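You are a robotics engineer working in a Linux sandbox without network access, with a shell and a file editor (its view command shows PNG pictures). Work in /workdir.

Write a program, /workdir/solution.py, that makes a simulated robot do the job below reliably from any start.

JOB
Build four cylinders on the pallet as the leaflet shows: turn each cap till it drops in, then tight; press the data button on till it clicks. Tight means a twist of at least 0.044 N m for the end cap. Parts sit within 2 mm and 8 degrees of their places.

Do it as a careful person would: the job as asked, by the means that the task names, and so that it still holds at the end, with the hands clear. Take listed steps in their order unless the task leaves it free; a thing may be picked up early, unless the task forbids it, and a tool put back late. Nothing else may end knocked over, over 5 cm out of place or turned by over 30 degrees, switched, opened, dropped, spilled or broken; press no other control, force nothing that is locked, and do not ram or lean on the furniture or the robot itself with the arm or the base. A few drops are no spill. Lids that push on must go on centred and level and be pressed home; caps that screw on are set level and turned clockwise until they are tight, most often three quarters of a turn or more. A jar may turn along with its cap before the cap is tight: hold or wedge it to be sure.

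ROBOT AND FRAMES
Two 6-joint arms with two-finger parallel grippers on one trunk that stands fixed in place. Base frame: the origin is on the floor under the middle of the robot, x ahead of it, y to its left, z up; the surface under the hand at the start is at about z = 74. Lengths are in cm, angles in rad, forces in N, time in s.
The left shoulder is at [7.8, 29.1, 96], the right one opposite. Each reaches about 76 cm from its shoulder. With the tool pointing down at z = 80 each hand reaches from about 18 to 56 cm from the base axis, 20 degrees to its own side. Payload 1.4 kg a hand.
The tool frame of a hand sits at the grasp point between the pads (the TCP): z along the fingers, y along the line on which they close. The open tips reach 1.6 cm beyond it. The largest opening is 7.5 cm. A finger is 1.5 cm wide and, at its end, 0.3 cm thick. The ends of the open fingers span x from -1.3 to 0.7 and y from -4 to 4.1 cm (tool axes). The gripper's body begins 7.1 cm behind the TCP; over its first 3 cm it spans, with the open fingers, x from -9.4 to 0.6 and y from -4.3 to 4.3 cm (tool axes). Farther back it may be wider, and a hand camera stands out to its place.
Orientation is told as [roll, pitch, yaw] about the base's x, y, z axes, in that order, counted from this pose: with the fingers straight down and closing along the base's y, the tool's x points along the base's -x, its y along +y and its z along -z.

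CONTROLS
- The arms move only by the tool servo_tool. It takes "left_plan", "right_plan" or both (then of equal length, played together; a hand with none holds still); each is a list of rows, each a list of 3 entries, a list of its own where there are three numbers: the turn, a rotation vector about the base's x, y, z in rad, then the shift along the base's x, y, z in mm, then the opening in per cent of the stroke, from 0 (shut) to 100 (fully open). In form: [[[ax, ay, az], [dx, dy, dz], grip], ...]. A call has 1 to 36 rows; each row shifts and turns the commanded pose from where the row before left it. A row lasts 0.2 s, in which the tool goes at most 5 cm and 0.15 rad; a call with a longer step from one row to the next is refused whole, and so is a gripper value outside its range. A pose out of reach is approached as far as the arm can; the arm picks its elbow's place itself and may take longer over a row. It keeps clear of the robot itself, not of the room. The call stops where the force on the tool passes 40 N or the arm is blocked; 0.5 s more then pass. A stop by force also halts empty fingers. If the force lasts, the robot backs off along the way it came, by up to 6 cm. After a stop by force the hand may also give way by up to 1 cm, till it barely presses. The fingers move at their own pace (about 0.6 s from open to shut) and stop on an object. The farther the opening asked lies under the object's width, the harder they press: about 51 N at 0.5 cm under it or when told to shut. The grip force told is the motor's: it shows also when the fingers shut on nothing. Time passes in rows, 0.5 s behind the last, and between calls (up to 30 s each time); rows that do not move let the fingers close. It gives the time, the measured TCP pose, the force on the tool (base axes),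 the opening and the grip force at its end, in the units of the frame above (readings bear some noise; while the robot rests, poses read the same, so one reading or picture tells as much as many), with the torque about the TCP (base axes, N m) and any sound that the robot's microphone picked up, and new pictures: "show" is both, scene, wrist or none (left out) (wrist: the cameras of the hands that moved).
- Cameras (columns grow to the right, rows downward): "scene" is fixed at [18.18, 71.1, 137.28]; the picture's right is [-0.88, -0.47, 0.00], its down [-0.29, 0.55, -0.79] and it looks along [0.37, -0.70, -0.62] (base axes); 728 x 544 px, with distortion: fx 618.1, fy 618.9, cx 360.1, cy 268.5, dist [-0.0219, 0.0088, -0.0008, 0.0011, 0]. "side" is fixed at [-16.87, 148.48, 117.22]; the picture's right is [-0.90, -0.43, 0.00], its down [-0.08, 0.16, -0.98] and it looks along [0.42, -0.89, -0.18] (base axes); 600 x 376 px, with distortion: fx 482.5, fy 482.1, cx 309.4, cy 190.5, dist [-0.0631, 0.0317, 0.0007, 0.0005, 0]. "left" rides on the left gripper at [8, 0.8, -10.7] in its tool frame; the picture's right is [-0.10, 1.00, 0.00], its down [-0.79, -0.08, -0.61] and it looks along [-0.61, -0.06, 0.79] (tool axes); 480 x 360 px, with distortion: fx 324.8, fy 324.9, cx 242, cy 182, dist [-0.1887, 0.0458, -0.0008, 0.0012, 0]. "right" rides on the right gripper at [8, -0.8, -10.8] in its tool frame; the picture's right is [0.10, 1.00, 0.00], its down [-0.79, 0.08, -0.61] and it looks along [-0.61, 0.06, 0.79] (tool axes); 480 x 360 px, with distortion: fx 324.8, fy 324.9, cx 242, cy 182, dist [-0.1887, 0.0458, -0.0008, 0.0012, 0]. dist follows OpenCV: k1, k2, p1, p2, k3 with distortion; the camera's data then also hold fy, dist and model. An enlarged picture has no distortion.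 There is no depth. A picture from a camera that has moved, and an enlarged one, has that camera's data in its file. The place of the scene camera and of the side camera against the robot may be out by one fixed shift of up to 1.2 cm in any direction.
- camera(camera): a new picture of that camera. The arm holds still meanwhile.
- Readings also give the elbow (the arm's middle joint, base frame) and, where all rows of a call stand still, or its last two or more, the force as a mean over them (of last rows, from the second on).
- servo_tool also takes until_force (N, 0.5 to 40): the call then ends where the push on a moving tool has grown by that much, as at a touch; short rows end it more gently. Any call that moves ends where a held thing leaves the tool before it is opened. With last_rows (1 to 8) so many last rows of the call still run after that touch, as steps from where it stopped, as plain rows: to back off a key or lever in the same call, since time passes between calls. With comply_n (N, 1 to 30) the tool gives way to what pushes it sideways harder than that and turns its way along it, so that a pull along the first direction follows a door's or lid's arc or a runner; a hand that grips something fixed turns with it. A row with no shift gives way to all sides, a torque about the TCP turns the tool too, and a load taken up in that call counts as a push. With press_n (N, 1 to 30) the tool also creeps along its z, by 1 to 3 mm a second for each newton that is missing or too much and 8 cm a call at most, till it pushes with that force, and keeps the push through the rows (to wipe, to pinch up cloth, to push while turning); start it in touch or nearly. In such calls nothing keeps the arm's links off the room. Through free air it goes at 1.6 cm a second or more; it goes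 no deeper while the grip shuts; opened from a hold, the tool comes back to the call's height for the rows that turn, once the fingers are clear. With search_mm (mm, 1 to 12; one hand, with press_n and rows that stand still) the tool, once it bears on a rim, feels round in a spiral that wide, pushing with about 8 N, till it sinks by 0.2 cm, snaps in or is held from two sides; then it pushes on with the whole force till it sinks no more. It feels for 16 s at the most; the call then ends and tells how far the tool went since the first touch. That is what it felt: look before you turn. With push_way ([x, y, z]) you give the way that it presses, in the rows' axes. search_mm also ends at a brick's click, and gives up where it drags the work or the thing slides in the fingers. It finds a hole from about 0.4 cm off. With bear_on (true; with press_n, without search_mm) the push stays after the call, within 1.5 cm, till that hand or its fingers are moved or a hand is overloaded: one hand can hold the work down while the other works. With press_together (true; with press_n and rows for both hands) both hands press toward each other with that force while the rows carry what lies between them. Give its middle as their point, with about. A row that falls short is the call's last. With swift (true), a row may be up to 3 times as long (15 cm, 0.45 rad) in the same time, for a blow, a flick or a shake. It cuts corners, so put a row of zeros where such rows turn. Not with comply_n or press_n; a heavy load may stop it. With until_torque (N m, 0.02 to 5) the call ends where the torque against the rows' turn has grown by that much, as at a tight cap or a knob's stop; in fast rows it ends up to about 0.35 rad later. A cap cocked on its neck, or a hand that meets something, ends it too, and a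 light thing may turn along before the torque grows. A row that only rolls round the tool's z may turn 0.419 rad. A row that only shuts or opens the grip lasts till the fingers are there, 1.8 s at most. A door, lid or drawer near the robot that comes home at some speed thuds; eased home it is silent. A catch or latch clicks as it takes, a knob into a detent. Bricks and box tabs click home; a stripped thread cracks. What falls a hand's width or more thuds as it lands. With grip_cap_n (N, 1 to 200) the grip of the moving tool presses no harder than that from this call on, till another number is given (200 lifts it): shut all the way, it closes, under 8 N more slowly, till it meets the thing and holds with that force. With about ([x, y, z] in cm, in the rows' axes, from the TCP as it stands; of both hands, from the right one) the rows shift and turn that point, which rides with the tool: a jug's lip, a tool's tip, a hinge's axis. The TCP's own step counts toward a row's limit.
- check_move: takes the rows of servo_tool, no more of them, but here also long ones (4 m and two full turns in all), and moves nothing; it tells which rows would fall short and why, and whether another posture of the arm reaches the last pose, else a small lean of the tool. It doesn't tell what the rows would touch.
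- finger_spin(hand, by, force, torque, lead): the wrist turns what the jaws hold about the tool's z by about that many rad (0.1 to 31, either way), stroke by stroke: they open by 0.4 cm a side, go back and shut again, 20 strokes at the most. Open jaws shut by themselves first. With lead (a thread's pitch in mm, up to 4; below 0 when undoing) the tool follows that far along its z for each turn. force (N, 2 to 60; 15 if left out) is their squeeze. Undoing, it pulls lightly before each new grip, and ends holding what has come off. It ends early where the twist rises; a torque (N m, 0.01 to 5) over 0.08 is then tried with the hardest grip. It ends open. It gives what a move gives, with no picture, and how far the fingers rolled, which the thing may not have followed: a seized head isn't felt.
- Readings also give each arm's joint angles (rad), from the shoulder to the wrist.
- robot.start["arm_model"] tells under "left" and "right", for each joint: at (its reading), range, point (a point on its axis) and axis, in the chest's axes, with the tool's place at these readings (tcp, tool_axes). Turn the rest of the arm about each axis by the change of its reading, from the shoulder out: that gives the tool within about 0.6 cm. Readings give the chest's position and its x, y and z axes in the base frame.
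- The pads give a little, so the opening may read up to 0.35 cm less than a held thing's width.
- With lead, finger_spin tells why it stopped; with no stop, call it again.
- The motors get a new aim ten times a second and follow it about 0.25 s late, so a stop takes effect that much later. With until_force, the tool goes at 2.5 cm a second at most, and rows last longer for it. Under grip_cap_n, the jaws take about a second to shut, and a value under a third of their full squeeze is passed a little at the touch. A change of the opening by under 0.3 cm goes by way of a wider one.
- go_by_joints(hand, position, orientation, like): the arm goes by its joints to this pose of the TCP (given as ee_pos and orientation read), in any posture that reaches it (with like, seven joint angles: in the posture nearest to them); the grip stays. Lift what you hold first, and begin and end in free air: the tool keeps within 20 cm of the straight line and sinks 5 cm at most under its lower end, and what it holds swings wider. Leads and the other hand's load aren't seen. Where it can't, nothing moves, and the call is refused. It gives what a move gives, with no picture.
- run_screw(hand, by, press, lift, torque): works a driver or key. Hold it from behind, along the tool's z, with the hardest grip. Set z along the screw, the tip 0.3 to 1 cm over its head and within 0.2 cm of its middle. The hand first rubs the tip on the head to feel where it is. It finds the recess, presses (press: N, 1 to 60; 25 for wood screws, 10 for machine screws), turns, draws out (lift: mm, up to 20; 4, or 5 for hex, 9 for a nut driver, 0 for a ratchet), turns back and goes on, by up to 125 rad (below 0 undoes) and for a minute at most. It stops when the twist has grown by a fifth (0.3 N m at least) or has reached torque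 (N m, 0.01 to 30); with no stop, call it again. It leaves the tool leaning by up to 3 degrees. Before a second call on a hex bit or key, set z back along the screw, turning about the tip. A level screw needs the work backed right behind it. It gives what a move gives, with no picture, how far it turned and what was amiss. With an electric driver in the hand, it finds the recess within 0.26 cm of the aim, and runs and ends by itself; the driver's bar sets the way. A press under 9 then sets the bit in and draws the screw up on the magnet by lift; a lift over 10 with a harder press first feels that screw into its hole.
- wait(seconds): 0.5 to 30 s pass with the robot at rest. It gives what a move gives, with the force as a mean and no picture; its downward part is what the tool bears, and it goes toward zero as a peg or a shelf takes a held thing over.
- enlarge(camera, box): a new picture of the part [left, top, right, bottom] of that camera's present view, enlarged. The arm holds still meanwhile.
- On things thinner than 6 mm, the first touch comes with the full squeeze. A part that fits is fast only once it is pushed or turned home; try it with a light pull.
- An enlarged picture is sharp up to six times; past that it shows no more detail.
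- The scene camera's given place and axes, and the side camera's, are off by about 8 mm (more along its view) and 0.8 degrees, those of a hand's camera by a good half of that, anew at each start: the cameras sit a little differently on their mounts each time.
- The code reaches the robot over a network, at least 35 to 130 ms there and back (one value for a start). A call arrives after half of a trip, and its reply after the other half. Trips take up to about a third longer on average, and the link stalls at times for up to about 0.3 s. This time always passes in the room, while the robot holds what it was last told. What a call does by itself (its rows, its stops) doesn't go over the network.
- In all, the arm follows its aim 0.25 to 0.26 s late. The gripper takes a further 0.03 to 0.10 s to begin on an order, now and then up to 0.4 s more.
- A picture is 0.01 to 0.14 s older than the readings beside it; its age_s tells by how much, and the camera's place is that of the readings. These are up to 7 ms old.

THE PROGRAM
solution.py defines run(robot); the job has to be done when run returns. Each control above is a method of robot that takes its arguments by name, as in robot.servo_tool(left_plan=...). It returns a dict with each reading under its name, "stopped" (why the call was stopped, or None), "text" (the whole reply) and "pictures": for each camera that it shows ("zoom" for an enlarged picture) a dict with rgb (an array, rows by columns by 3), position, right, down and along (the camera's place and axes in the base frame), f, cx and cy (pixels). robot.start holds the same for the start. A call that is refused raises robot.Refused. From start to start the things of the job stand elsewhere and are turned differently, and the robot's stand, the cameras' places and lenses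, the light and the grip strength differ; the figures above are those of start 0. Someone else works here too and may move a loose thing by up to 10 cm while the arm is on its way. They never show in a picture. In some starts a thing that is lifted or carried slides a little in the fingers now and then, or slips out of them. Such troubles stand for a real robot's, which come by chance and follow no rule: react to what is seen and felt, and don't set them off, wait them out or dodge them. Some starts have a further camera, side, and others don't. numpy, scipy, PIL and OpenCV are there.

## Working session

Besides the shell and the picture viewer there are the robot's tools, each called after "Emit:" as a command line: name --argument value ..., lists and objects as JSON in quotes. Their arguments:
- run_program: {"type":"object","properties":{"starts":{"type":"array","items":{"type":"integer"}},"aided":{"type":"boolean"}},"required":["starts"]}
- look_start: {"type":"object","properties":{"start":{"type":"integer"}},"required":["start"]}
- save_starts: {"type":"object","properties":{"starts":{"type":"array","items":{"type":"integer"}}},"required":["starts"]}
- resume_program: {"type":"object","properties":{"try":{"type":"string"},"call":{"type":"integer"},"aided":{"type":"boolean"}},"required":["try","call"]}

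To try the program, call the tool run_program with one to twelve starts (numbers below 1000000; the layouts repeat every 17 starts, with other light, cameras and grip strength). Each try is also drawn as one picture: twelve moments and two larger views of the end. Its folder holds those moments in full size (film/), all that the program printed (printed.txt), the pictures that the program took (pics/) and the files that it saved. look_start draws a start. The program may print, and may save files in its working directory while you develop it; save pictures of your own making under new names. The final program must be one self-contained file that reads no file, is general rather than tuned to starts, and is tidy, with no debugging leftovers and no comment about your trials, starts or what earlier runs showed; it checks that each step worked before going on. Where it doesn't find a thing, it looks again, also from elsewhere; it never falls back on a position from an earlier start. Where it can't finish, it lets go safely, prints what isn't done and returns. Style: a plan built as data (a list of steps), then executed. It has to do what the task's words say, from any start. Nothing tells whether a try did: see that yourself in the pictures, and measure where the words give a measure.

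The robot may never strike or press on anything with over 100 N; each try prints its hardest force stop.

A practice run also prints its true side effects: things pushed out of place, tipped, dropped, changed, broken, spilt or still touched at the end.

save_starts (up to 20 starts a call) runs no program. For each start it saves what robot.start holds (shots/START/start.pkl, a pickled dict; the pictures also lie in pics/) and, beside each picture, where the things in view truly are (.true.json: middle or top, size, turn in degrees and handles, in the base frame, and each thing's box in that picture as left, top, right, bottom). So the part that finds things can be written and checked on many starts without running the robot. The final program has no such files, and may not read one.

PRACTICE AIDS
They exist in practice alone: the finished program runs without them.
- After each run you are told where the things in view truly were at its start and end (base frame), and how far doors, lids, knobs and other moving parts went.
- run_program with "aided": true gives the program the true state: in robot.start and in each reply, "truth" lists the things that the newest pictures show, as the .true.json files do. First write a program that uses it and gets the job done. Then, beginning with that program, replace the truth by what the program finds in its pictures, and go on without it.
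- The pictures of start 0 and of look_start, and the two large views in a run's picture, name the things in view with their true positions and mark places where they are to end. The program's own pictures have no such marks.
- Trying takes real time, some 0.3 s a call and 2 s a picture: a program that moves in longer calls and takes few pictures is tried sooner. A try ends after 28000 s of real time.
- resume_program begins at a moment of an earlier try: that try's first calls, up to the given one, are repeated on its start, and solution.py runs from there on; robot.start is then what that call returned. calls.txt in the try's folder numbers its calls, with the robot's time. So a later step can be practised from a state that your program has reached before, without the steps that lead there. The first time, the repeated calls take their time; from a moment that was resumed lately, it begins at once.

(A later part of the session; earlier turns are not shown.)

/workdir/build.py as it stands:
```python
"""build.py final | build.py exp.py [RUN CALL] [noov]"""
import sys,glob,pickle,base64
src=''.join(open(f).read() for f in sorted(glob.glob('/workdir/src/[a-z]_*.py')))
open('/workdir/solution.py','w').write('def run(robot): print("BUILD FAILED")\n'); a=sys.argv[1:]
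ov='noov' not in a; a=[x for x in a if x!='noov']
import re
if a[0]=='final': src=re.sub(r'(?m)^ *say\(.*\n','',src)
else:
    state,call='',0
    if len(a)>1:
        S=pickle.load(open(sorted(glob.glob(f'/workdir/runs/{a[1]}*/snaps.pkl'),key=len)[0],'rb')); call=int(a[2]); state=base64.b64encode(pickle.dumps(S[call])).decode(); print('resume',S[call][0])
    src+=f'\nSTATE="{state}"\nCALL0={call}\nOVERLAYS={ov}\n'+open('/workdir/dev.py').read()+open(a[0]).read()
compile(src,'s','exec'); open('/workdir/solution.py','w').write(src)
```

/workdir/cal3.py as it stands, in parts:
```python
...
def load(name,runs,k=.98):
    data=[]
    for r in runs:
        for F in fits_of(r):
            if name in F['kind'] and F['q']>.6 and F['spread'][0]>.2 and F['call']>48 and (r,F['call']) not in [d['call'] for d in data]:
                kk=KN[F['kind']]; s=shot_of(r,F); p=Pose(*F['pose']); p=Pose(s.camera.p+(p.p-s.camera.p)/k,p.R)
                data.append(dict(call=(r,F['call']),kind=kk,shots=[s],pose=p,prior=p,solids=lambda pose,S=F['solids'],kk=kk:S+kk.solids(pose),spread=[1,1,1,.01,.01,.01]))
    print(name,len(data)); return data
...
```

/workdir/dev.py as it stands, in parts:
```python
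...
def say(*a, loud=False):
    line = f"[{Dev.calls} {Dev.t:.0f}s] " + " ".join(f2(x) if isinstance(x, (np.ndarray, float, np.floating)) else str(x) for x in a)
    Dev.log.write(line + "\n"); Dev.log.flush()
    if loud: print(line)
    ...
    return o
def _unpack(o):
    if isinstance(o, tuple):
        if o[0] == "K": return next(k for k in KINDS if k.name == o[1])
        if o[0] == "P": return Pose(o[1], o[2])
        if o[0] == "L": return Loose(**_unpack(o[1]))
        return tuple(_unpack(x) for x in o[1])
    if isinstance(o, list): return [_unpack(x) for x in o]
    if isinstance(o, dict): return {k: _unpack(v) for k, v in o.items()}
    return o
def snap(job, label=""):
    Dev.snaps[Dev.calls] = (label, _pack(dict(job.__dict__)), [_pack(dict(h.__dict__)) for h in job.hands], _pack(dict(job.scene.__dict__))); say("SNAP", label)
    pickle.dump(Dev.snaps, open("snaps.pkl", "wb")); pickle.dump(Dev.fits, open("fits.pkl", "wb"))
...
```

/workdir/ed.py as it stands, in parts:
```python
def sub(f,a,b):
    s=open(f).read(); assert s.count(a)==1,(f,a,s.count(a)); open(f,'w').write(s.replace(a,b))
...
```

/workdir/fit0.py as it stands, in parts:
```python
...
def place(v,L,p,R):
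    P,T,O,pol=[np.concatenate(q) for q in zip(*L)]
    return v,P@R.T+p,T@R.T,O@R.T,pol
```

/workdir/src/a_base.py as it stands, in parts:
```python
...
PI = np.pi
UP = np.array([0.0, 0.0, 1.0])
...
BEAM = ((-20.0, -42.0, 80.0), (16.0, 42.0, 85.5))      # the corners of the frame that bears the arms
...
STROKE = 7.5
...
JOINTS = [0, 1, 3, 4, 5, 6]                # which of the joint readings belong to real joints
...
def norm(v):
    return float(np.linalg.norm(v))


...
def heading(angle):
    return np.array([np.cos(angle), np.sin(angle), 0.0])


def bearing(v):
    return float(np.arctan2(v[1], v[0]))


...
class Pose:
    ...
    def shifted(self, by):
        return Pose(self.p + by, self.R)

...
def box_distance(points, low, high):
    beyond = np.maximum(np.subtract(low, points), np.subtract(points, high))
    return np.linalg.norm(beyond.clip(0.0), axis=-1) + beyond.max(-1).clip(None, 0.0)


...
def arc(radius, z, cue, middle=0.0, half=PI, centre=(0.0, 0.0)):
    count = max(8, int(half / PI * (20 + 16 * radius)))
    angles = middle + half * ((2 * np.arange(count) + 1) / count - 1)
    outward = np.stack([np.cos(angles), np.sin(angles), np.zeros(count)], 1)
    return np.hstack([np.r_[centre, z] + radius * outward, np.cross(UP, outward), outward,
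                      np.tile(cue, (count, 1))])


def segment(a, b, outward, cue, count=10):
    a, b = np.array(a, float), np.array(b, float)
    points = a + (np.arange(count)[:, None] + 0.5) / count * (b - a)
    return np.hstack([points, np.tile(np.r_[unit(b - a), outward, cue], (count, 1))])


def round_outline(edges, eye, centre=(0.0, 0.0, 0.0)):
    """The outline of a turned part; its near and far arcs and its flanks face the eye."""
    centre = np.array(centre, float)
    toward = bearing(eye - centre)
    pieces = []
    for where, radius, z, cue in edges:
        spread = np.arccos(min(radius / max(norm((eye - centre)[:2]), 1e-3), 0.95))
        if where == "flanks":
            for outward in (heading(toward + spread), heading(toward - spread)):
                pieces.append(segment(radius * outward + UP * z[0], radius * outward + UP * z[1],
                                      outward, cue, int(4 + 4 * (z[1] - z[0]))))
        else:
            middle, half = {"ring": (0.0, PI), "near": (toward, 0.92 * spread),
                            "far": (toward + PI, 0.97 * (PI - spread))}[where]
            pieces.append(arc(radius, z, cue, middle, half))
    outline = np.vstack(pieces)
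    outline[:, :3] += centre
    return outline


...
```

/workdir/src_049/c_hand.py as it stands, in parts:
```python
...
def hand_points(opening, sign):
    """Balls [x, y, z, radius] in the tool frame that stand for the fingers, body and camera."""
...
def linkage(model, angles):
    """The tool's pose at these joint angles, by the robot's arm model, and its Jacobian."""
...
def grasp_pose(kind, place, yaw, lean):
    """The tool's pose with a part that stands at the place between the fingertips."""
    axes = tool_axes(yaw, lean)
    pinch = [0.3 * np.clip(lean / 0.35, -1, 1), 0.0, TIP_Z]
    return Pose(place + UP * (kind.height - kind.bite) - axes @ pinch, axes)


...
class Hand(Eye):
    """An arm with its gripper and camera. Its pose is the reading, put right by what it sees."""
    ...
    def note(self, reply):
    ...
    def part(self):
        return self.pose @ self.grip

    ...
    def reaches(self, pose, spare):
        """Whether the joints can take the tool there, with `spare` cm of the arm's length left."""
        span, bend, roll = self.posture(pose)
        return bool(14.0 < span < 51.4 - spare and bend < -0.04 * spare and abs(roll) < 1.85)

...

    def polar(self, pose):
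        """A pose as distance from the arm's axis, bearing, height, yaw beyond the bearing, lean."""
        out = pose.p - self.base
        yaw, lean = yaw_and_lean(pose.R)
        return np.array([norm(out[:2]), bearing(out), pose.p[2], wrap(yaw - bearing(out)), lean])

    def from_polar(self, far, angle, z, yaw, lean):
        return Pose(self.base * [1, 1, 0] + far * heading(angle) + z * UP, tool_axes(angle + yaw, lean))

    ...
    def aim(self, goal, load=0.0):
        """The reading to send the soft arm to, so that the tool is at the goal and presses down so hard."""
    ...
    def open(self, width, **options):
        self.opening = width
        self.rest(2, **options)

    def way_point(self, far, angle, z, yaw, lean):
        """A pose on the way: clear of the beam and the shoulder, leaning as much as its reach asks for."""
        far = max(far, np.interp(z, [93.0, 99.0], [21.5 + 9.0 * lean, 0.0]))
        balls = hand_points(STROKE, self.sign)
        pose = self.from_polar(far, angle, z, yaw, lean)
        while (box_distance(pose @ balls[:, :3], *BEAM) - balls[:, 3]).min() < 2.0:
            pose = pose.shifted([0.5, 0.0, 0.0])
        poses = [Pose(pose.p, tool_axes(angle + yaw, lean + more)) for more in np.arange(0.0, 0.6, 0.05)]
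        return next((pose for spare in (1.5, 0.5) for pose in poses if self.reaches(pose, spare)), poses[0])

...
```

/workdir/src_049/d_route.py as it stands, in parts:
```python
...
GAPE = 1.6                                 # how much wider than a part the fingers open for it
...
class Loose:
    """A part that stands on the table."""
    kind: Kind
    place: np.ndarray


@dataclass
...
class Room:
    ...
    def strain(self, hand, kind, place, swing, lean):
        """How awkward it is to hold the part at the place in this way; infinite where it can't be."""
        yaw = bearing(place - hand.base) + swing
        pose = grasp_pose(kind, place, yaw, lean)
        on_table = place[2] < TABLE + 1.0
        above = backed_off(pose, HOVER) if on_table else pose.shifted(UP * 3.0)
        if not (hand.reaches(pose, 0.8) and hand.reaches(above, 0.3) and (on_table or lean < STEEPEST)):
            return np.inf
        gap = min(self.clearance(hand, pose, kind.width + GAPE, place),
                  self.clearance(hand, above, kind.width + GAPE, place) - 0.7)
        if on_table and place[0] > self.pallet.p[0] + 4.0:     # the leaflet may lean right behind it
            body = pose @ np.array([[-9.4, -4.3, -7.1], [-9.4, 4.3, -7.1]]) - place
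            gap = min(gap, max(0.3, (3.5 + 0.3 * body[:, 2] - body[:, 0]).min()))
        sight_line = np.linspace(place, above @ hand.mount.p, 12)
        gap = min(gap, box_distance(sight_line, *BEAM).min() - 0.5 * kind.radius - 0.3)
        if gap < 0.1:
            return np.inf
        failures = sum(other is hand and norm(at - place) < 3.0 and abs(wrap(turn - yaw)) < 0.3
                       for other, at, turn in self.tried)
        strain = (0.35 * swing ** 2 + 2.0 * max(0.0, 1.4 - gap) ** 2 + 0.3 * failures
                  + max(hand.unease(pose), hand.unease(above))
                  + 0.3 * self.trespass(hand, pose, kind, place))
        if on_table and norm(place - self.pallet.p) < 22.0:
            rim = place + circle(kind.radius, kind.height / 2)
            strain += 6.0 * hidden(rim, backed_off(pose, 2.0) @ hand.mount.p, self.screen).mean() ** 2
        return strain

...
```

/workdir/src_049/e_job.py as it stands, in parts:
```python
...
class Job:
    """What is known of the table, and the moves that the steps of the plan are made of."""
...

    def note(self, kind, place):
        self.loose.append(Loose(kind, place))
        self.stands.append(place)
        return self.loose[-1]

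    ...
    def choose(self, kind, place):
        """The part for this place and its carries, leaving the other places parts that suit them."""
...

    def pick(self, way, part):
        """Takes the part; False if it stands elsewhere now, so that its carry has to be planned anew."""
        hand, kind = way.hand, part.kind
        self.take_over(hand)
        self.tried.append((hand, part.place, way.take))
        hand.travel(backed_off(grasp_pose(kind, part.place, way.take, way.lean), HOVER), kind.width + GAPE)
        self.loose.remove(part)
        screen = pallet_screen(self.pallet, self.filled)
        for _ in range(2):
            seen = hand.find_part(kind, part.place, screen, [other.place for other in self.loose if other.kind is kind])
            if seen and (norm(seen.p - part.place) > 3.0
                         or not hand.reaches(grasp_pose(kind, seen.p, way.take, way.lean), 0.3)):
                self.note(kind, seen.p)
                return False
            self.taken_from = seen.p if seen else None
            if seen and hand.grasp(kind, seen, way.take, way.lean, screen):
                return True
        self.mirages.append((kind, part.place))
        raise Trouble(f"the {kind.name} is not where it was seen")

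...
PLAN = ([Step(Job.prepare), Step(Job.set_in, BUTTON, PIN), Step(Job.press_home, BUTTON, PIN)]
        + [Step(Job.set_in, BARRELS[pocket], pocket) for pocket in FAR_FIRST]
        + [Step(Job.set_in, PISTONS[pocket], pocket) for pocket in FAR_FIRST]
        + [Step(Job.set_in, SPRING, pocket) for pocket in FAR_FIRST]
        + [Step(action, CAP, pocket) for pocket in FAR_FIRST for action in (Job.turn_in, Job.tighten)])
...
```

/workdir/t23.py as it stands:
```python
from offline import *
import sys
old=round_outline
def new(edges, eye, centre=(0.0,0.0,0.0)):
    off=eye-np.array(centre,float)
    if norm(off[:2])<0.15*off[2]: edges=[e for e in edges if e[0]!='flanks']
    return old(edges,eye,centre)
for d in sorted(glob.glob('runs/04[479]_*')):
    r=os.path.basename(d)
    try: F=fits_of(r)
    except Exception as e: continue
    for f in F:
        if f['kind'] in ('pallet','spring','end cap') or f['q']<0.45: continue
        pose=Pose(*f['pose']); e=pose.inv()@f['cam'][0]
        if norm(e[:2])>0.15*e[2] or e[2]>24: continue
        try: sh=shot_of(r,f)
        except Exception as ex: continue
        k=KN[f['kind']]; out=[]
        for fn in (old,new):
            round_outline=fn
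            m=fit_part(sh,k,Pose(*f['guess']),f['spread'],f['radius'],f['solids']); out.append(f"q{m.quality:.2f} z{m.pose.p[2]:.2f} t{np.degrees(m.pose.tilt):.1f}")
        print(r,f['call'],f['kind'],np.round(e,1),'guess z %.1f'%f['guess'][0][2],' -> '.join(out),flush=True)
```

```bash
cd /workdir && cat > t24.py <<'E'
from offline import *
import re
# headroom (reading frame) at poses where the robot said it would meet its body, from the joint angles logged just after/before
S=pickle.load(open('shots/0/start.pkl','rb'))
class R: start=S
H={'l':Hand(R,'left'),'r':Hand(R,'right')}
chest=np.array(S['chest position'])
for d in sorted(glob.glob('runs/04[479]_*')):
    L=open(d+'/log.txt').read().split('\n'); rows=[]
    for i,l in enumerate(L):
        m=re.search(r'level (.) q (\[.*?\]) offs (\[.*?\]) .* T$',l)
        if not m: continue
        h=H[m[1]]; q=np.array(eval(m[2]))[JOINTS]; o=np.radians(eval(m[3]))
        nxt=L[i+1]
        mm=re.search(r' d (\[.*?\]) w (\[.*?\]) -> .* g ([\d.]+) ',nxt)
        if not mm or eval(mm[1])[2]>-1 or nxt.split()[2]!=m[1]: continue
        out=[]
        for off in (0*o,o):
            p=linkage(h.model,q+off)[0].shifted(chest+eval(mm[1])); b=hand_points(round(float(mm[3]),1),h.sign)
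            out.append((box_distance(p@b[:,:3],*BEAM)-b[:,3]).min())
        if out[0]<1.5 or 'body' in nxt: print(os.path.basename(d),l.split()[0],np.round(p.p,1),'headroom read %.2f true %.2f'%tuple(out),'BLOCKED' if 'body' in nxt else '')
E
python3 t24.py
```

```text
044_start52 [809 [ 23.4 -10.5  76.4] headroom read 1.43 true 1.71 
044_start52 [1689 [22.4 -9.8 77.5] headroom read 0.25 true 0.63 
044_start52 [1691 [22.4 -9.9 76.3] headroom read 0.28 true 0.45 
044_start59 [453 [21.3 15.7 78.8] headroom read 1.16 true 0.99 
044_start59 [455 [21.3 15.5 77.1] headroom read 1.17 true 0.92 
044_start59 [555 [21.6  2.4 78.7] headroom read 1.38 true 1.36 
044_start59 [557 [21.5  2.3 77.1] headroom read 1.28 true 1.20 
044_start60 [82 [23.  -7.9 76.5] headroom read 1.31 true 1.30 
044_start70 [386 [ 33.6 -20.2  78.6] headroom read 1.21 true 2.62 
044_start78 [570 [19.   1.6 78.8] headroom read 1.23 true 1.51 
044_start78 [572 [18.8  1.6 77.5] headroom read 1.00 true 1.30 
047_start73 [233 [ 21.3 -10.3  79.3] headroom read 0.53 true 0.90 
047_start73 [235 [ 21.1 -10.2  77.1] headroom read 0.30 true 0.67 BLOCKED
047_start76 [364 [21.5 15.6 77. ] headroom read 1.15 true 1.97 
047_start76 [591 [21.6  2.3 78.7] headroom read 1.37 true 1.33 
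047_start76 [593 [21.5  2.2 77.1] headroom read 1.25 true 1.16 
047_start76 [1120 [27.3 -0.4 77.2] headroom read -0.10 true -0.14 BLOCKED
047_start76 [1123 [27.4 -0.5 76.2] headroom read 0.00 true -0.02 BLOCKED
047_start83 [369 [21.1 21.3 79.3] headroom read 1.33 true 1.60 
047_start83 [371 [21.  21.7 77.8] headroom read 1.06 true 1.13 
047_start87 [362 [ 33.6 -20.2  78.7] headroom read 1.15 true 2.56 
049_start100 [322 [22.5 20.9 78.6] headroom read 1.23 true 2.19 
049_start100 [324 [22.6 20.9 77. ] headroom read 1.09 true 2.11 
049_start100 [448 [18.8 29.8 78.8] headroom read 0.40 true 1.78 BLOCKED
049_start100 [453 [18.8 29.8 78.7] headroom read 0.41 true 1.82 BLOCKED
049_start100 [457 [18.5 29.8 76.9] headroom read 0.54 true 1.97 BLOCKED
049_start100 [617 [19.1 30.1 78.7] headroom read 1.34 true 2.68 
049_start104 [370 [ 33.8 -20.2  78.5] headroom read 1.47 true 2.86 
049_start107 [235 [ 21.4 -10.4  79.2] headroom read 0.60 true 1.05 
049_start107 [237 [ 21.3 -10.2  77.1] headroom read 0.41 true 0.86 BLOCKED
049_start107 [385 [ 21.4 -16.9  78.8] headroom read 0.58 true 1.16 
049_start107 [387 [ 21.4 -16.6  77.2] headroom read 0.49 true 0.99 
049_start107 [822 [ 27.4 -28.6  75.9] headroom read 1.46 true 1.78 
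049_start108 [136 [26.4 21.  77.8] headroom read 0.21 true 0.60 
049_start108 [138 [26.6 21.  76.3] headroom read 0.16 true 0.15 BLOCKED
049_start108 [583 [ 23.8 -12.3  77.3] headroom read 1.28 true 2.31 
049_start111 [68 [23.1 -7.9 76.6] headroom read 1.43 true 1.41 
```

```bash
cd /workdir && sed -i 's/^import sys$/import sys, offline/; s/            round_outline=fn/            offline.round_outline=fn/' t23.py && python3 t23.py | grep -v "data button.*q1.00.*q1.00" | cut -c1-130
```

```text
044_start52 81 data button [-1.  -1.3 20.8] guess z 74.0 q0.96 z74.40 t2.5 -> q1.00 z74.35 t2.9
044_start52 83 data button [-1.4 -1.6 17.6] guess z 74.0 q0.99 z73.94 t1.1 -> q1.00 z73.93 t1.0
044_start52 87 data button [-1.4 -1.8 15.9] guess z 76.2 q1.00 z76.17 t0.1 -> q0.99 z76.17 t0.1
044_start52 89 data button [-1.4 -1.8 15.9] guess z 79.2 q0.99 z79.25 t0.2 -> q0.99 z79.25 t0.2
047_start69 90 data button [-1.4 -1.6 15.9] guess z 76.1 q0.99 z76.14 t0.2 -> q0.99 z76.14 t0.2
047_start69 92 data button [-1.3 -0.7 16. ] guess z 79.4 q0.94 z79.38 t3.1 -> q1.00 z79.35 t3.6
047_start83 403 small piston [-1.1  1.4 22.2] guess z 74.0 q0.67 z73.55 t1.7 -> q0.76 z73.60 t1.4
047_start83 403 small piston [-1.1  1.4 22.3] guess z 73.6 q0.67 z73.51 t1.8 -> q0.77 z73.56 t1.4
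047_start83 403 small piston [-1.2  0.6 21.7] guess z 74.7 q0.62 z74.12 t1.7 -> q0.70 z73.77 t0.9
047_start83 403 small piston [-1.2  1.4 22.4] guess z 72.4 q0.67 z73.37 t1.9 -> q0.80 z73.26 t1.8
047_start83 403 small piston [-1.1  0.7 22.2] guess z 74.0 q0.61 z73.61 t1.3 -> q0.77 z73.60 t1.4
047_start83 403 small piston [-1.2  0.7 22.3] guess z 73.6 q0.66 z73.52 t1.6 -> q0.79 z73.56 t1.5
047_start83 403 small piston [-1.5  1.4 21.3] guess z 74.7 q0.65 z74.49 t2.8 -> q0.76 z73.64 t1.4
047_start83 403 small piston [-1.   1.3 23.9] guess z 72.3 q0.69 z71.86 t0.9 -> q0.84 z73.18 t2.1
047_start83 405 small piston [-1.   0.7 21.9] guess z 74.0 q0.93 z73.88 t1.0 -> q0.95 z73.84 t1.1
047_start83 407 small piston [-1.2  0.8 18. ] guess z 74.0 q0.86 z74.00 t0.3 -> q0.95 z73.95 t0.2
047_start83 411 small piston [-1.6  1.  16.4] guess z 76.1 q0.87 z76.17 t0.6 -> q0.89 z76.15 t0.5
047_start83 413 small piston [-1.7  1.  16.4] guess z 79.2 q0.89 z79.25 t1.1 -> q0.89 z79.25 t1.0
047_start83 418 small piston [-0.9  0.4 20.5] guess z 74.0 q0.68 z74.03 t0.6 -> q0.75 z73.67 t0.8
047_start83 418 small piston [-1.   0.4 20.5] guess z 74.0 q0.71 z74.02 t0.7 -> q0.75 z73.67 t0.8
047_start83 418 small piston [-0.9  0.3 20.3] guess z 75.2 q0.70 z74.25 t0.7 -> q0.62 z74.80 t1.5
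047_start83 418 small piston [-0.6  1.1 21.7] guess z 72.8 q0.69 z72.79 t1.9 -> q0.71 z73.42 t0.3
049_start100 362 small piston [-0.7  0.7 22.3] guess z 74.0 q0.65 z73.69 t0.2 -> q0.80 z73.68 t0.2
049_start100 362 small piston [-0.7  0.7 22.4] guess z 73.7 q0.65 z73.67 t0.3 -> q0.81 z73.70 t0.2
049_start100 362 small piston [-0.2  0.6 20.8] guess z 74.9 q0.66 z75.26 t1.2 -> q0.80 z73.76 t0.2
049_start100 362 small piston [-0.6  0.7 22.3] guess z 74.1 q0.65 z73.68 t0.2 -> q0.81 z73.68 t0.2
049_start100 362 small piston [-0.6  0.7 22.3] guess z 74.0 q0.63 z73.73 t0.2 -> q0.81 z73.69 t0.2
049_start100 362 small piston [-0.7  0.7 22.3] guess z 73.7 q0.65 z73.69 t0.2 -> q0.81 z73.69 t0.2
049_start100 362 small piston [-0.1  0.4 20.7] guess z 74.9 q0.69 z75.32 t1.6 -> q0.80 z73.75 t0.2
049_start100 362 small piston [-0.7  0.7 22.3] guess z 74.1 q0.65 z73.70 t0.2 -> q0.81 z73.68 t0.2
049_start100 364 small piston [-0.8  1.  18.4] guess z 74.0 q0.82 z73.86 t0.8 -> q0.77 z73.85 t1.0
049_start100 448 small piston [ 0.3  2.7 21.9] guess z 74.0 q0.83 z73.89 t0.4 -> q0.98 z73.87 t0.6
049_start100 451 small piston [-1.2  2.4 19.8] guess z 74.0 q0.51 z73.87 t0.2 -> q0.55 z73.89 t0.1
049_start100 453 small piston [-0.6  1.9 23. ] guess z 74.0 q0.80 z73.80 t0.4 -> q0.89 z73.78 t0.5
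049_start100 453 small piston [-0.6  1.9 23. ] guess z 73.8 q0.80 z73.80 t0.4 -> q0.91 z73.78 t0.5
049_start100 453 small piston [-0.9  2.1 22.6] guess z 75.0 q0.71 z74.08 t0.8 -> q0.88 z73.92 t0.2
049_start100 453 small piston [-0.7  1.8 23.7] guess z 72.6 q0.71 z73.03 t0.9 -> q0.83 z73.19 t1.0
049_start100 457 small piston [-0.9  1.9 21.6] guess z 74.0 q0.77 z73.86 t0.2 -> q0.80 z73.86 t0.1
049_start100 617 small piston [ 0.7  1.8 21.6] guess z 74.0 q0.83 z73.93 t0.2 -> q0.92 z73.92 t0.2
049_start100 619 small piston [-1.   1.  18.1] guess z 74.0 q0.58 z74.07 t0.3 -> q0.57 z73.92 t0.4
049_start100 623 small piston [-1.4  0.7 16.9] guess z 76.1 q0.84 z75.87 t0.8 -> q0.87 z75.90 t0.4
049_start100 625 small piston [-1.5  1.  16.9] guess z 79.0 q0.93 z78.99 t0.7 -> q0.91 z78.99 t0.7
049_start100 630 small piston [-0.   1.1 20.9] guess z 74.0 q0.62 z73.86 t0.1 -> q0.83 z73.77 t0.1
049_start100 630 small piston [ 0.1  0.8 21.4] guess z 73.9 q0.76 z73.40 t1.1 -> q0.84 z73.40 t1.3
049_start100 630 small piston [ 0.2  0.3 19.9] guess z 74.6 q0.63 z74.89 t2.4 -> q0.85 z73.52 t1.4
049_start100 630 small piston [ 0.1  0.7 21.5] guess z 72.2 q0.78 z73.28 t1.3 -> q0.84 z73.27 t1.2
049_start103 108 data button [-1.  -1.9 16.1] guess z 76.0 q0.97 z76.11 t0.5 -> q0.98 z76.10 t0.6
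049_start103 110 data button [-1.  -1.1 16.2] guess z 79.1 q0.93 z79.09 t2.6 -> q0.98 z79.08 t3.4
```

```bash
cd /workdir && cat ed.py | head -20; cat > e14.py <<'E'
exec(open('ed.py').read())
sub(A,'''    toward = bearing(eye - centre)
    pieces = []
    for where, radius, z, cue in edges:
        spread = np.arccos(min(radius / max(norm((eye - centre)[:2]), 1e-3), 0.95))
        if where == "flanks":
            for outward in (heading(toward + spread), heading(toward - spread)):
                pieces.append(segment(radius * outward + UP * z[0], radius * outward + UP * z[1],
                                      outward, cue, int(4 + 4 * (z[1] - z[0]))))
        else:
            middle, half = {"ring": (0.0, PI), "near": (toward, 0.92 * spread),
                            "far": (toward + PI, 0.97 * (PI - spread))}[where]
            pieces.append(arc(radius, z, cue, middle, half))
''','''    toward, aside = bearing(eye - centre), norm((eye - centre)[:2])
    pieces = []
    for where, radius, z, cue in edges:
        spread = np.arccos(min(radius / max(aside, 1e-3), 0.95))
        if where != "flanks":
            middle, half = {"ring": (0.0, PI), "near": (toward, 0.92 * spread),
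                            "far": (toward + PI, 0.97 * (PI - spread))}[where]
            pieces.append(arc(radius, z, cue, middle, half))
        elif aside > 0.15 * (eye - centre)[2]:             # from straight above they do not show
            for outward in (heading(toward + spread), heading(toward - spread)):
                pieces.append(segment(radius * outward + UP * z[0], radius * outward + UP * z[1],
                                      outward, cue, int(4 + 4 * (z[1] - z[0]))))
''')
sub(C,'''    def polar(self, pose):
''','''    def headroom(self, pose, opening):
        """The least gap between the hand and the beam."""
        balls = hand_points(opening, self.sign)
        return float((box_distance(pose @ balls[:, :3], *BEAM) - balls[:, 3]).min())

    def polar(self, pose):
''')
sub(C,'''        balls = hand_points(STROKE, self.sign)
        pose = self.from_polar(far, angle, z, yaw, lean)
        while (box_distance(pose @ balls[:, :3], *BEAM) - balls[:, 3]).min() < 2.0:
''','''        pose = self.from_polar(far, angle, z, yaw, lean)
        while self.headroom(pose, STROKE) < 2.0:
''')
sub(D,'''    kind: Kind
    place: np.ndarray
''','''    kind: Kind
    place: np.ndarray
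    sure: bool = False                     # whether it was seen from close by
''')
sub(D,'''            return np.inf
        failures =''','''            return np.inf
        if hand.headroom(pose, kind.width + GAPE) < 3.0:       # the robot keeps off the beam by its readings
            gap = min(gap, max(0.0, hand.headroom(hand.aim(pose), kind.width + GAPE) - 0.4))
        failures =''')
sub(J,'''    def note(self, kind, place):
        self.loose.append(Loose(kind, place))
''','''    def note(self, kind, place, sure=False):
        self.loose.append(Loose(kind, place, sure))
''')
sub(J,'''            if seen and (norm(seen.p - part.place) > 3.0
                         or not hand.reaches(grasp_pose(kind, seen.p, way.take, way.lean), 0.3)):
                self.note(kind, seen.p)
                return False
''','''            if seen and not self.serves(way, part, seen.p):
                say("replan", kind.name, part.place, seen.p, way.take, way.lean)
                self.note(kind, seen.p, sure=True)
                return False
''')
sub(J,'''    def pick(self, way, part):
''','''    @staticmethod
    def serves(way, part, place):
        """Whether a carry that was planned for the part will do at the place where it is now seen."""
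        hand, goal = way.hand, grasp_pose(part.kind, place, way.take, way.lean)
        return (norm(place - part.place) < 3.0 and hand.reaches(goal, 0.3)
                and (part.sure or hand.headroom(hand.aim(goal), part.kind.width + GAPE) > 0.6))

    def pick(self, way, part):
''')
E
python3 e14.py && diff -r src src_049 | head -120
```

```text
def sub(f,a,b):
    s=open(f).read(); assert s.count(a)==1,(f,a,s.count(a)); open(f,'w').write(s.replace(a,b))
def between(f,a,b,new):
    s=open(f).read(); i=s.index(a); j=s.index(b,i); open(f,'w').write(s[:i]+new+s[j:])
A,B,C,D,J=['/workdir/src/'+x for x in ('a_base.py','b_vision.py','c_hand.py','d_route.py','e_job.py')]
diff -r src/a_base.py src_049/a_base.py
195c195
<     toward, aside = bearing(eye - centre), norm((eye - centre)[:2])
---
>     toward = bearing(eye - centre)
198,203c198,199
<         spread = np.arccos(min(radius / max(aside, 1e-3), 0.95))
<         if where != "flanks":
<             middle, half = {"ring": (0.0, PI), "near": (toward, 0.92 * spread),
<                             "far": (toward + PI, 0.97 * (PI - spread))}[where]
<             pieces.append(arc(radius, z, cue, middle, half))
<         elif aside > 0.15 * (eye - centre)[2]:             # from straight above they do not show
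---
>         spread = np.arccos(min(radius / max(norm((eye - centre)[:2]), 1e-3), 0.95))
>         if where == "flanks":
206a203,206
>         else:
>             middle, half = {"ring": (0.0, PI), "near": (toward, 0.92 * spread),
>                             "far": (toward + PI, 0.97 * (PI - spread))}[where]
>             pieces.append(arc(radius, z, cue, middle, half))
diff -r src/c_hand.py src_049/c_hand.py
171,175d170
<     def headroom(self, pose, opening):
<         """The least gap between the hand and the beam."""
<         balls = hand_points(opening, self.sign)
<         return float((box_distance(pose @ balls[:, :3], *BEAM) - balls[:, 3]).min())
< 
272a268
>         balls = hand_points(STROKE, self.sign)
274c270
<         while self.headroom(pose, STROKE) < 2.0:
---
>         while (box_distance(pose @ balls[:, :3], *BEAM) - balls[:, 3]).min() < 2.0:
diff -r src/d_route.py src_049/d_route.py
17d16
<     sure: bool = False                     # whether it was seen from close by
81,82d79
<         if hand.headroom(pose, kind.width + GAPE) < 3.0:       # the robot keeps off the beam by its readings
<             gap = min(gap, max(0.0, hand.headroom(hand.aim(pose), kind.width + GAPE) - 0.4))
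diff -r src/e_job.py src_049/e_job.py
111,112c111,112
<     def note(self, kind, place, sure=False):
<         self.loose.append(Loose(kind, place, sure))
---
>     def note(self, kind, place):
>         self.loose.append(Loose(kind, place))
229,235d228
<     @staticmethod
<     def serves(way, part, place):
<         """Whether a carry that was planned for the part will do at the place where it is now seen."""
<         hand, goal = way.hand, grasp_pose(part.kind, place, way.take, way.lean)
<         return (norm(place - part.place) < 3.0 and hand.reaches(goal, 0.3)
<                 and (part.sure or hand.headroom(hand.aim(goal), part.kind.width + GAPE) > 0.6))
< 
246,248c239,241
<             if seen and not self.serves(way, part, seen.p):
<                 say("replan", kind.name, part.place, seen.p, way.take, way.lean)
<                 self.note(kind, seen.p, sure=True)
---
>             if seen and (norm(seen.p - part.place) > 3.0
>                          or not hand.reaches(grasp_pose(kind, seen.p, way.take, way.lean), 0.3)):
>                 self.note(kind, seen.p)
```

```bash
cd /workdir && cat > t25.py <<'E'
import sys,glob,pickle,os,time
D=sys.argv[1]
src=''.join(open(f).read() for f in sorted(glob.glob(f'/workdir/{D}/[a-z]_*.py')))
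exec(compile(src,'src','exec'))
def say(*a): pass
dev=open('dev.py').read(); exec(dev[dev.index('def _unpack'):dev.index('def snap(')])
for d in sorted(glob.glob('runs/049_*'))+sorted(glob.glob('runs/047_start7[36]')):
    S=pickle.load(open(d+'/snaps.pkl','rb'))
    for call,(n,j,hs,sc) in S.items():
        if n>=len(PLAN) or PLAN[n].action not in (Job.set_in,Job.turn_in): continue
        job=Job.__new__(Job); job.__dict__.update(_unpack(j)); job.hands=[]
        for x in hs:
            h=Hand.__new__(Hand); h.__dict__.update(_unpack(x)); job.hands.append(h)
        job.tried=[]; st=PLAN[n]
        if not any(p.kind is st.kind for p in job.loose): continue
        t=time.time()
        try: part,route=job.choose(st.kind,st.place)
        except Trouble as e: print(d[5:],n,'TROUBLE',e); continue
        t=time.time()-t; w=route[0]; g=grasp_pose(st.kind,part.place,w.take,w.lean); b=hand_points(st.kind.width+GAPE,w.hand.sign)
        hr=[(box_distance(p@b[:,:3],*BEAM)-b[:,3]).min() for p in (g,w.hand.aim(g))]
        print(d[5:],n,st.kind.name[:5],np.round(part.place[:2]),len(route),w.hand.name[0],'lean %.1f take %.2f hr %.1f/%.1f'%(w.lean,w.take,*hr),'# cost %.1f t %.1f'%(w.cost,t),flush=True)
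E
(python3 t25.py src_049 > o1.txt &  python3 t25.py src > o2.txt; wait); wc -l o1.txt o2.txt; paste -d'\n' o1.txt o2.txt | awk 'NR%2{a=$0;next}{x=a;y=$0;sub(/#.*/,"",x);sub(/#.*/,"",y); if(x!=y){print "- " a; print "+ " $0}}'; for f in o1.txt o2.txt; do awk '{s+=$NF; if($NF>m)m=$NF}END{print s/NR,m}' $f; done
```

```text
  238 o1.txt
  238 o2.txt
  476 total
- 049_start100 1 data  [24. 30.] 1 l lean 0.1 take -0.98 hr 1.7/1.3 # cost 1.0 t 0.9
+ 049_start100 1 data  [24. 30.] 1 l lean 0.2 take -1.23 hr 3.1/2.2 # cost 1.0 t 1.6
- 049_start100 4 narro [35. 25.] 1 l lean 0.2 take -0.16 hr 6.4/5.4 # cost 0.5 t 1.8
+ 049_start100 4 narro [30. 33.] 1 l lean 0.1 take 0.00 hr 3.0/2.1 # cost 0.7 t 2.3
- 049_start100 5 narro [30. 33.] 1 l lean 0.2 take -0.11 hr 1.7/0.7 # cost 0.7 t 0.8
+ 049_start100 5 narro [30. 33.] 1 l lean 0.2 take -0.36 hr 2.6/1.7 # cost 0.8 t 1.0
- 049_start100 8 small [22. 21.] 1 l lean 0.1 take -1.28 hr 1.3/0.4 # cost 1.2 t 1.8
+ 049_start100 8 small [22. 21.] 1 r lean 0.5 take 1.77 hr 1.6/1.5 # cost 1.3 t 2.9
- 049_start100 12 sprin [25. -8.] 1 r lean 0.2 take 1.11 hr 2.9/2.1 # cost 0.6 t 3.4
+ 049_start100 12 sprin [21. -9.] 2 r lean -0.2 take 0.19 hr 2.2/2.1 # cost 1.1 t 11.3
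- 049_start100 17 end c [ 42. -14.] 1 r lean 0.2 take 0.43 hr 14.6/13.8 # cost 0.7 t 2.1
+ 049_start100 17 end c [23.  3.] 2 l lean -0.2 take -1.02 hr 2.4/1.6 # cost 0.8 t 7.5
- 049_start100 21 end c [23.  3.] 1 l lean -0.0 take -1.02 hr 1.4/0.7 # cost 1.8 t 0.8
+ 049_start100 21 end c [23.  3.] 2 r lean -0.2 take 1.11 hr 2.0/1.9 # cost 0.9 t 5.8
- 049_start107 7 large [31. 13.] 1 r lean 0.3 take 1.04 hr 8.0/8.7 # cost 0.6 t 2.4
+ 049_start107 7 large [ 22. -17.] 1 l lean 0.4 take -1.74 hr 1.6/1.5 # cost 1.0 t 3.3
- 049_start107 10 large [ 22. -17.] 1 r lean 0.1 take 1.17 hr 1.7/1.2 # cost 0.6 t 1.1
+ 049_start107 10 large [ 22. -17.] 1 l lean 0.4 take -1.74 hr 1.6/1.5 # cost 1.1 t 1.8
- 049_start111 15 end c [ 29. -14.] 1 l lean 0.3 take -1.09 hr 6.5/6.3 # cost 0.7 t 2.3
+ 049_start111 15 end c [47.  0.] 1 l lean 0.3 take -1.37 hr 25.5/25.4 # cost 1.0 t 2.7
- 047_start73 7 large [29.  9.] 1 l lean 0.3 take -0.74 hr 2.5/1.4 # cost 0.7 t 2.3
+ 047_start73 7 large [31. 13.] 1 r lean 0.3 take 1.04 hr 8.1/8.7 # cost 0.6 t 3.1
- 047_start76 1 data  [ 30. -29.] 1 r lean 0.1 take 0.28 hr 2.6/1.5 # cost 0.8 t 1.0
+ 047_start76 1 data  [ 30. -29.] 1 r lean 0.1 take 0.53 hr 3.8/2.5 # cost 0.9 t 1.0
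- 047_start76 7 large [21. 15.] 2 l lean -0.1 take -0.76 hr 2.0/1.4 # cost 0.6 t 4.4
+ 047_start76 7 large [21.  2.] 1 l lean 0.2 take -1.56 hr 1.0/1.1 # cost 1.8 t 3.1
- 047_start76 10 large [21.  2.] 1 r lean -0.0 take 1.13 hr 1.4/0.2 # cost 1.5 t 1.1
+ 047_start76 10 large [21.  2.] 1 l lean 0.2 take -1.56 hr 1.0/1.1 # cost 1.8 t 1.8
- 047_start76 14 sprin [ 21. -22.] 2 r lean -0.2 take 0.76 hr 2.4/1.0 # cost 0.8 t 2.7
+ 047_start76 14 sprin [ 21. -22.] 2 r lean -0.3 take 0.51 hr 3.0/2.0 # cost 0.9 t 3.9
1.87311 6.3
2.24202 11.3
```

```bash
cd /workdir && python3 build.py final && cp -r src src_050 && cp solution.py solution_050_final.py && grep -c "say(" solution.py; python3 -m pyflakes solution.py 2>&1 | head; wc -l solution.py
```

```text
0
python3.13: No module named pyflakes
1971 solution.py
```

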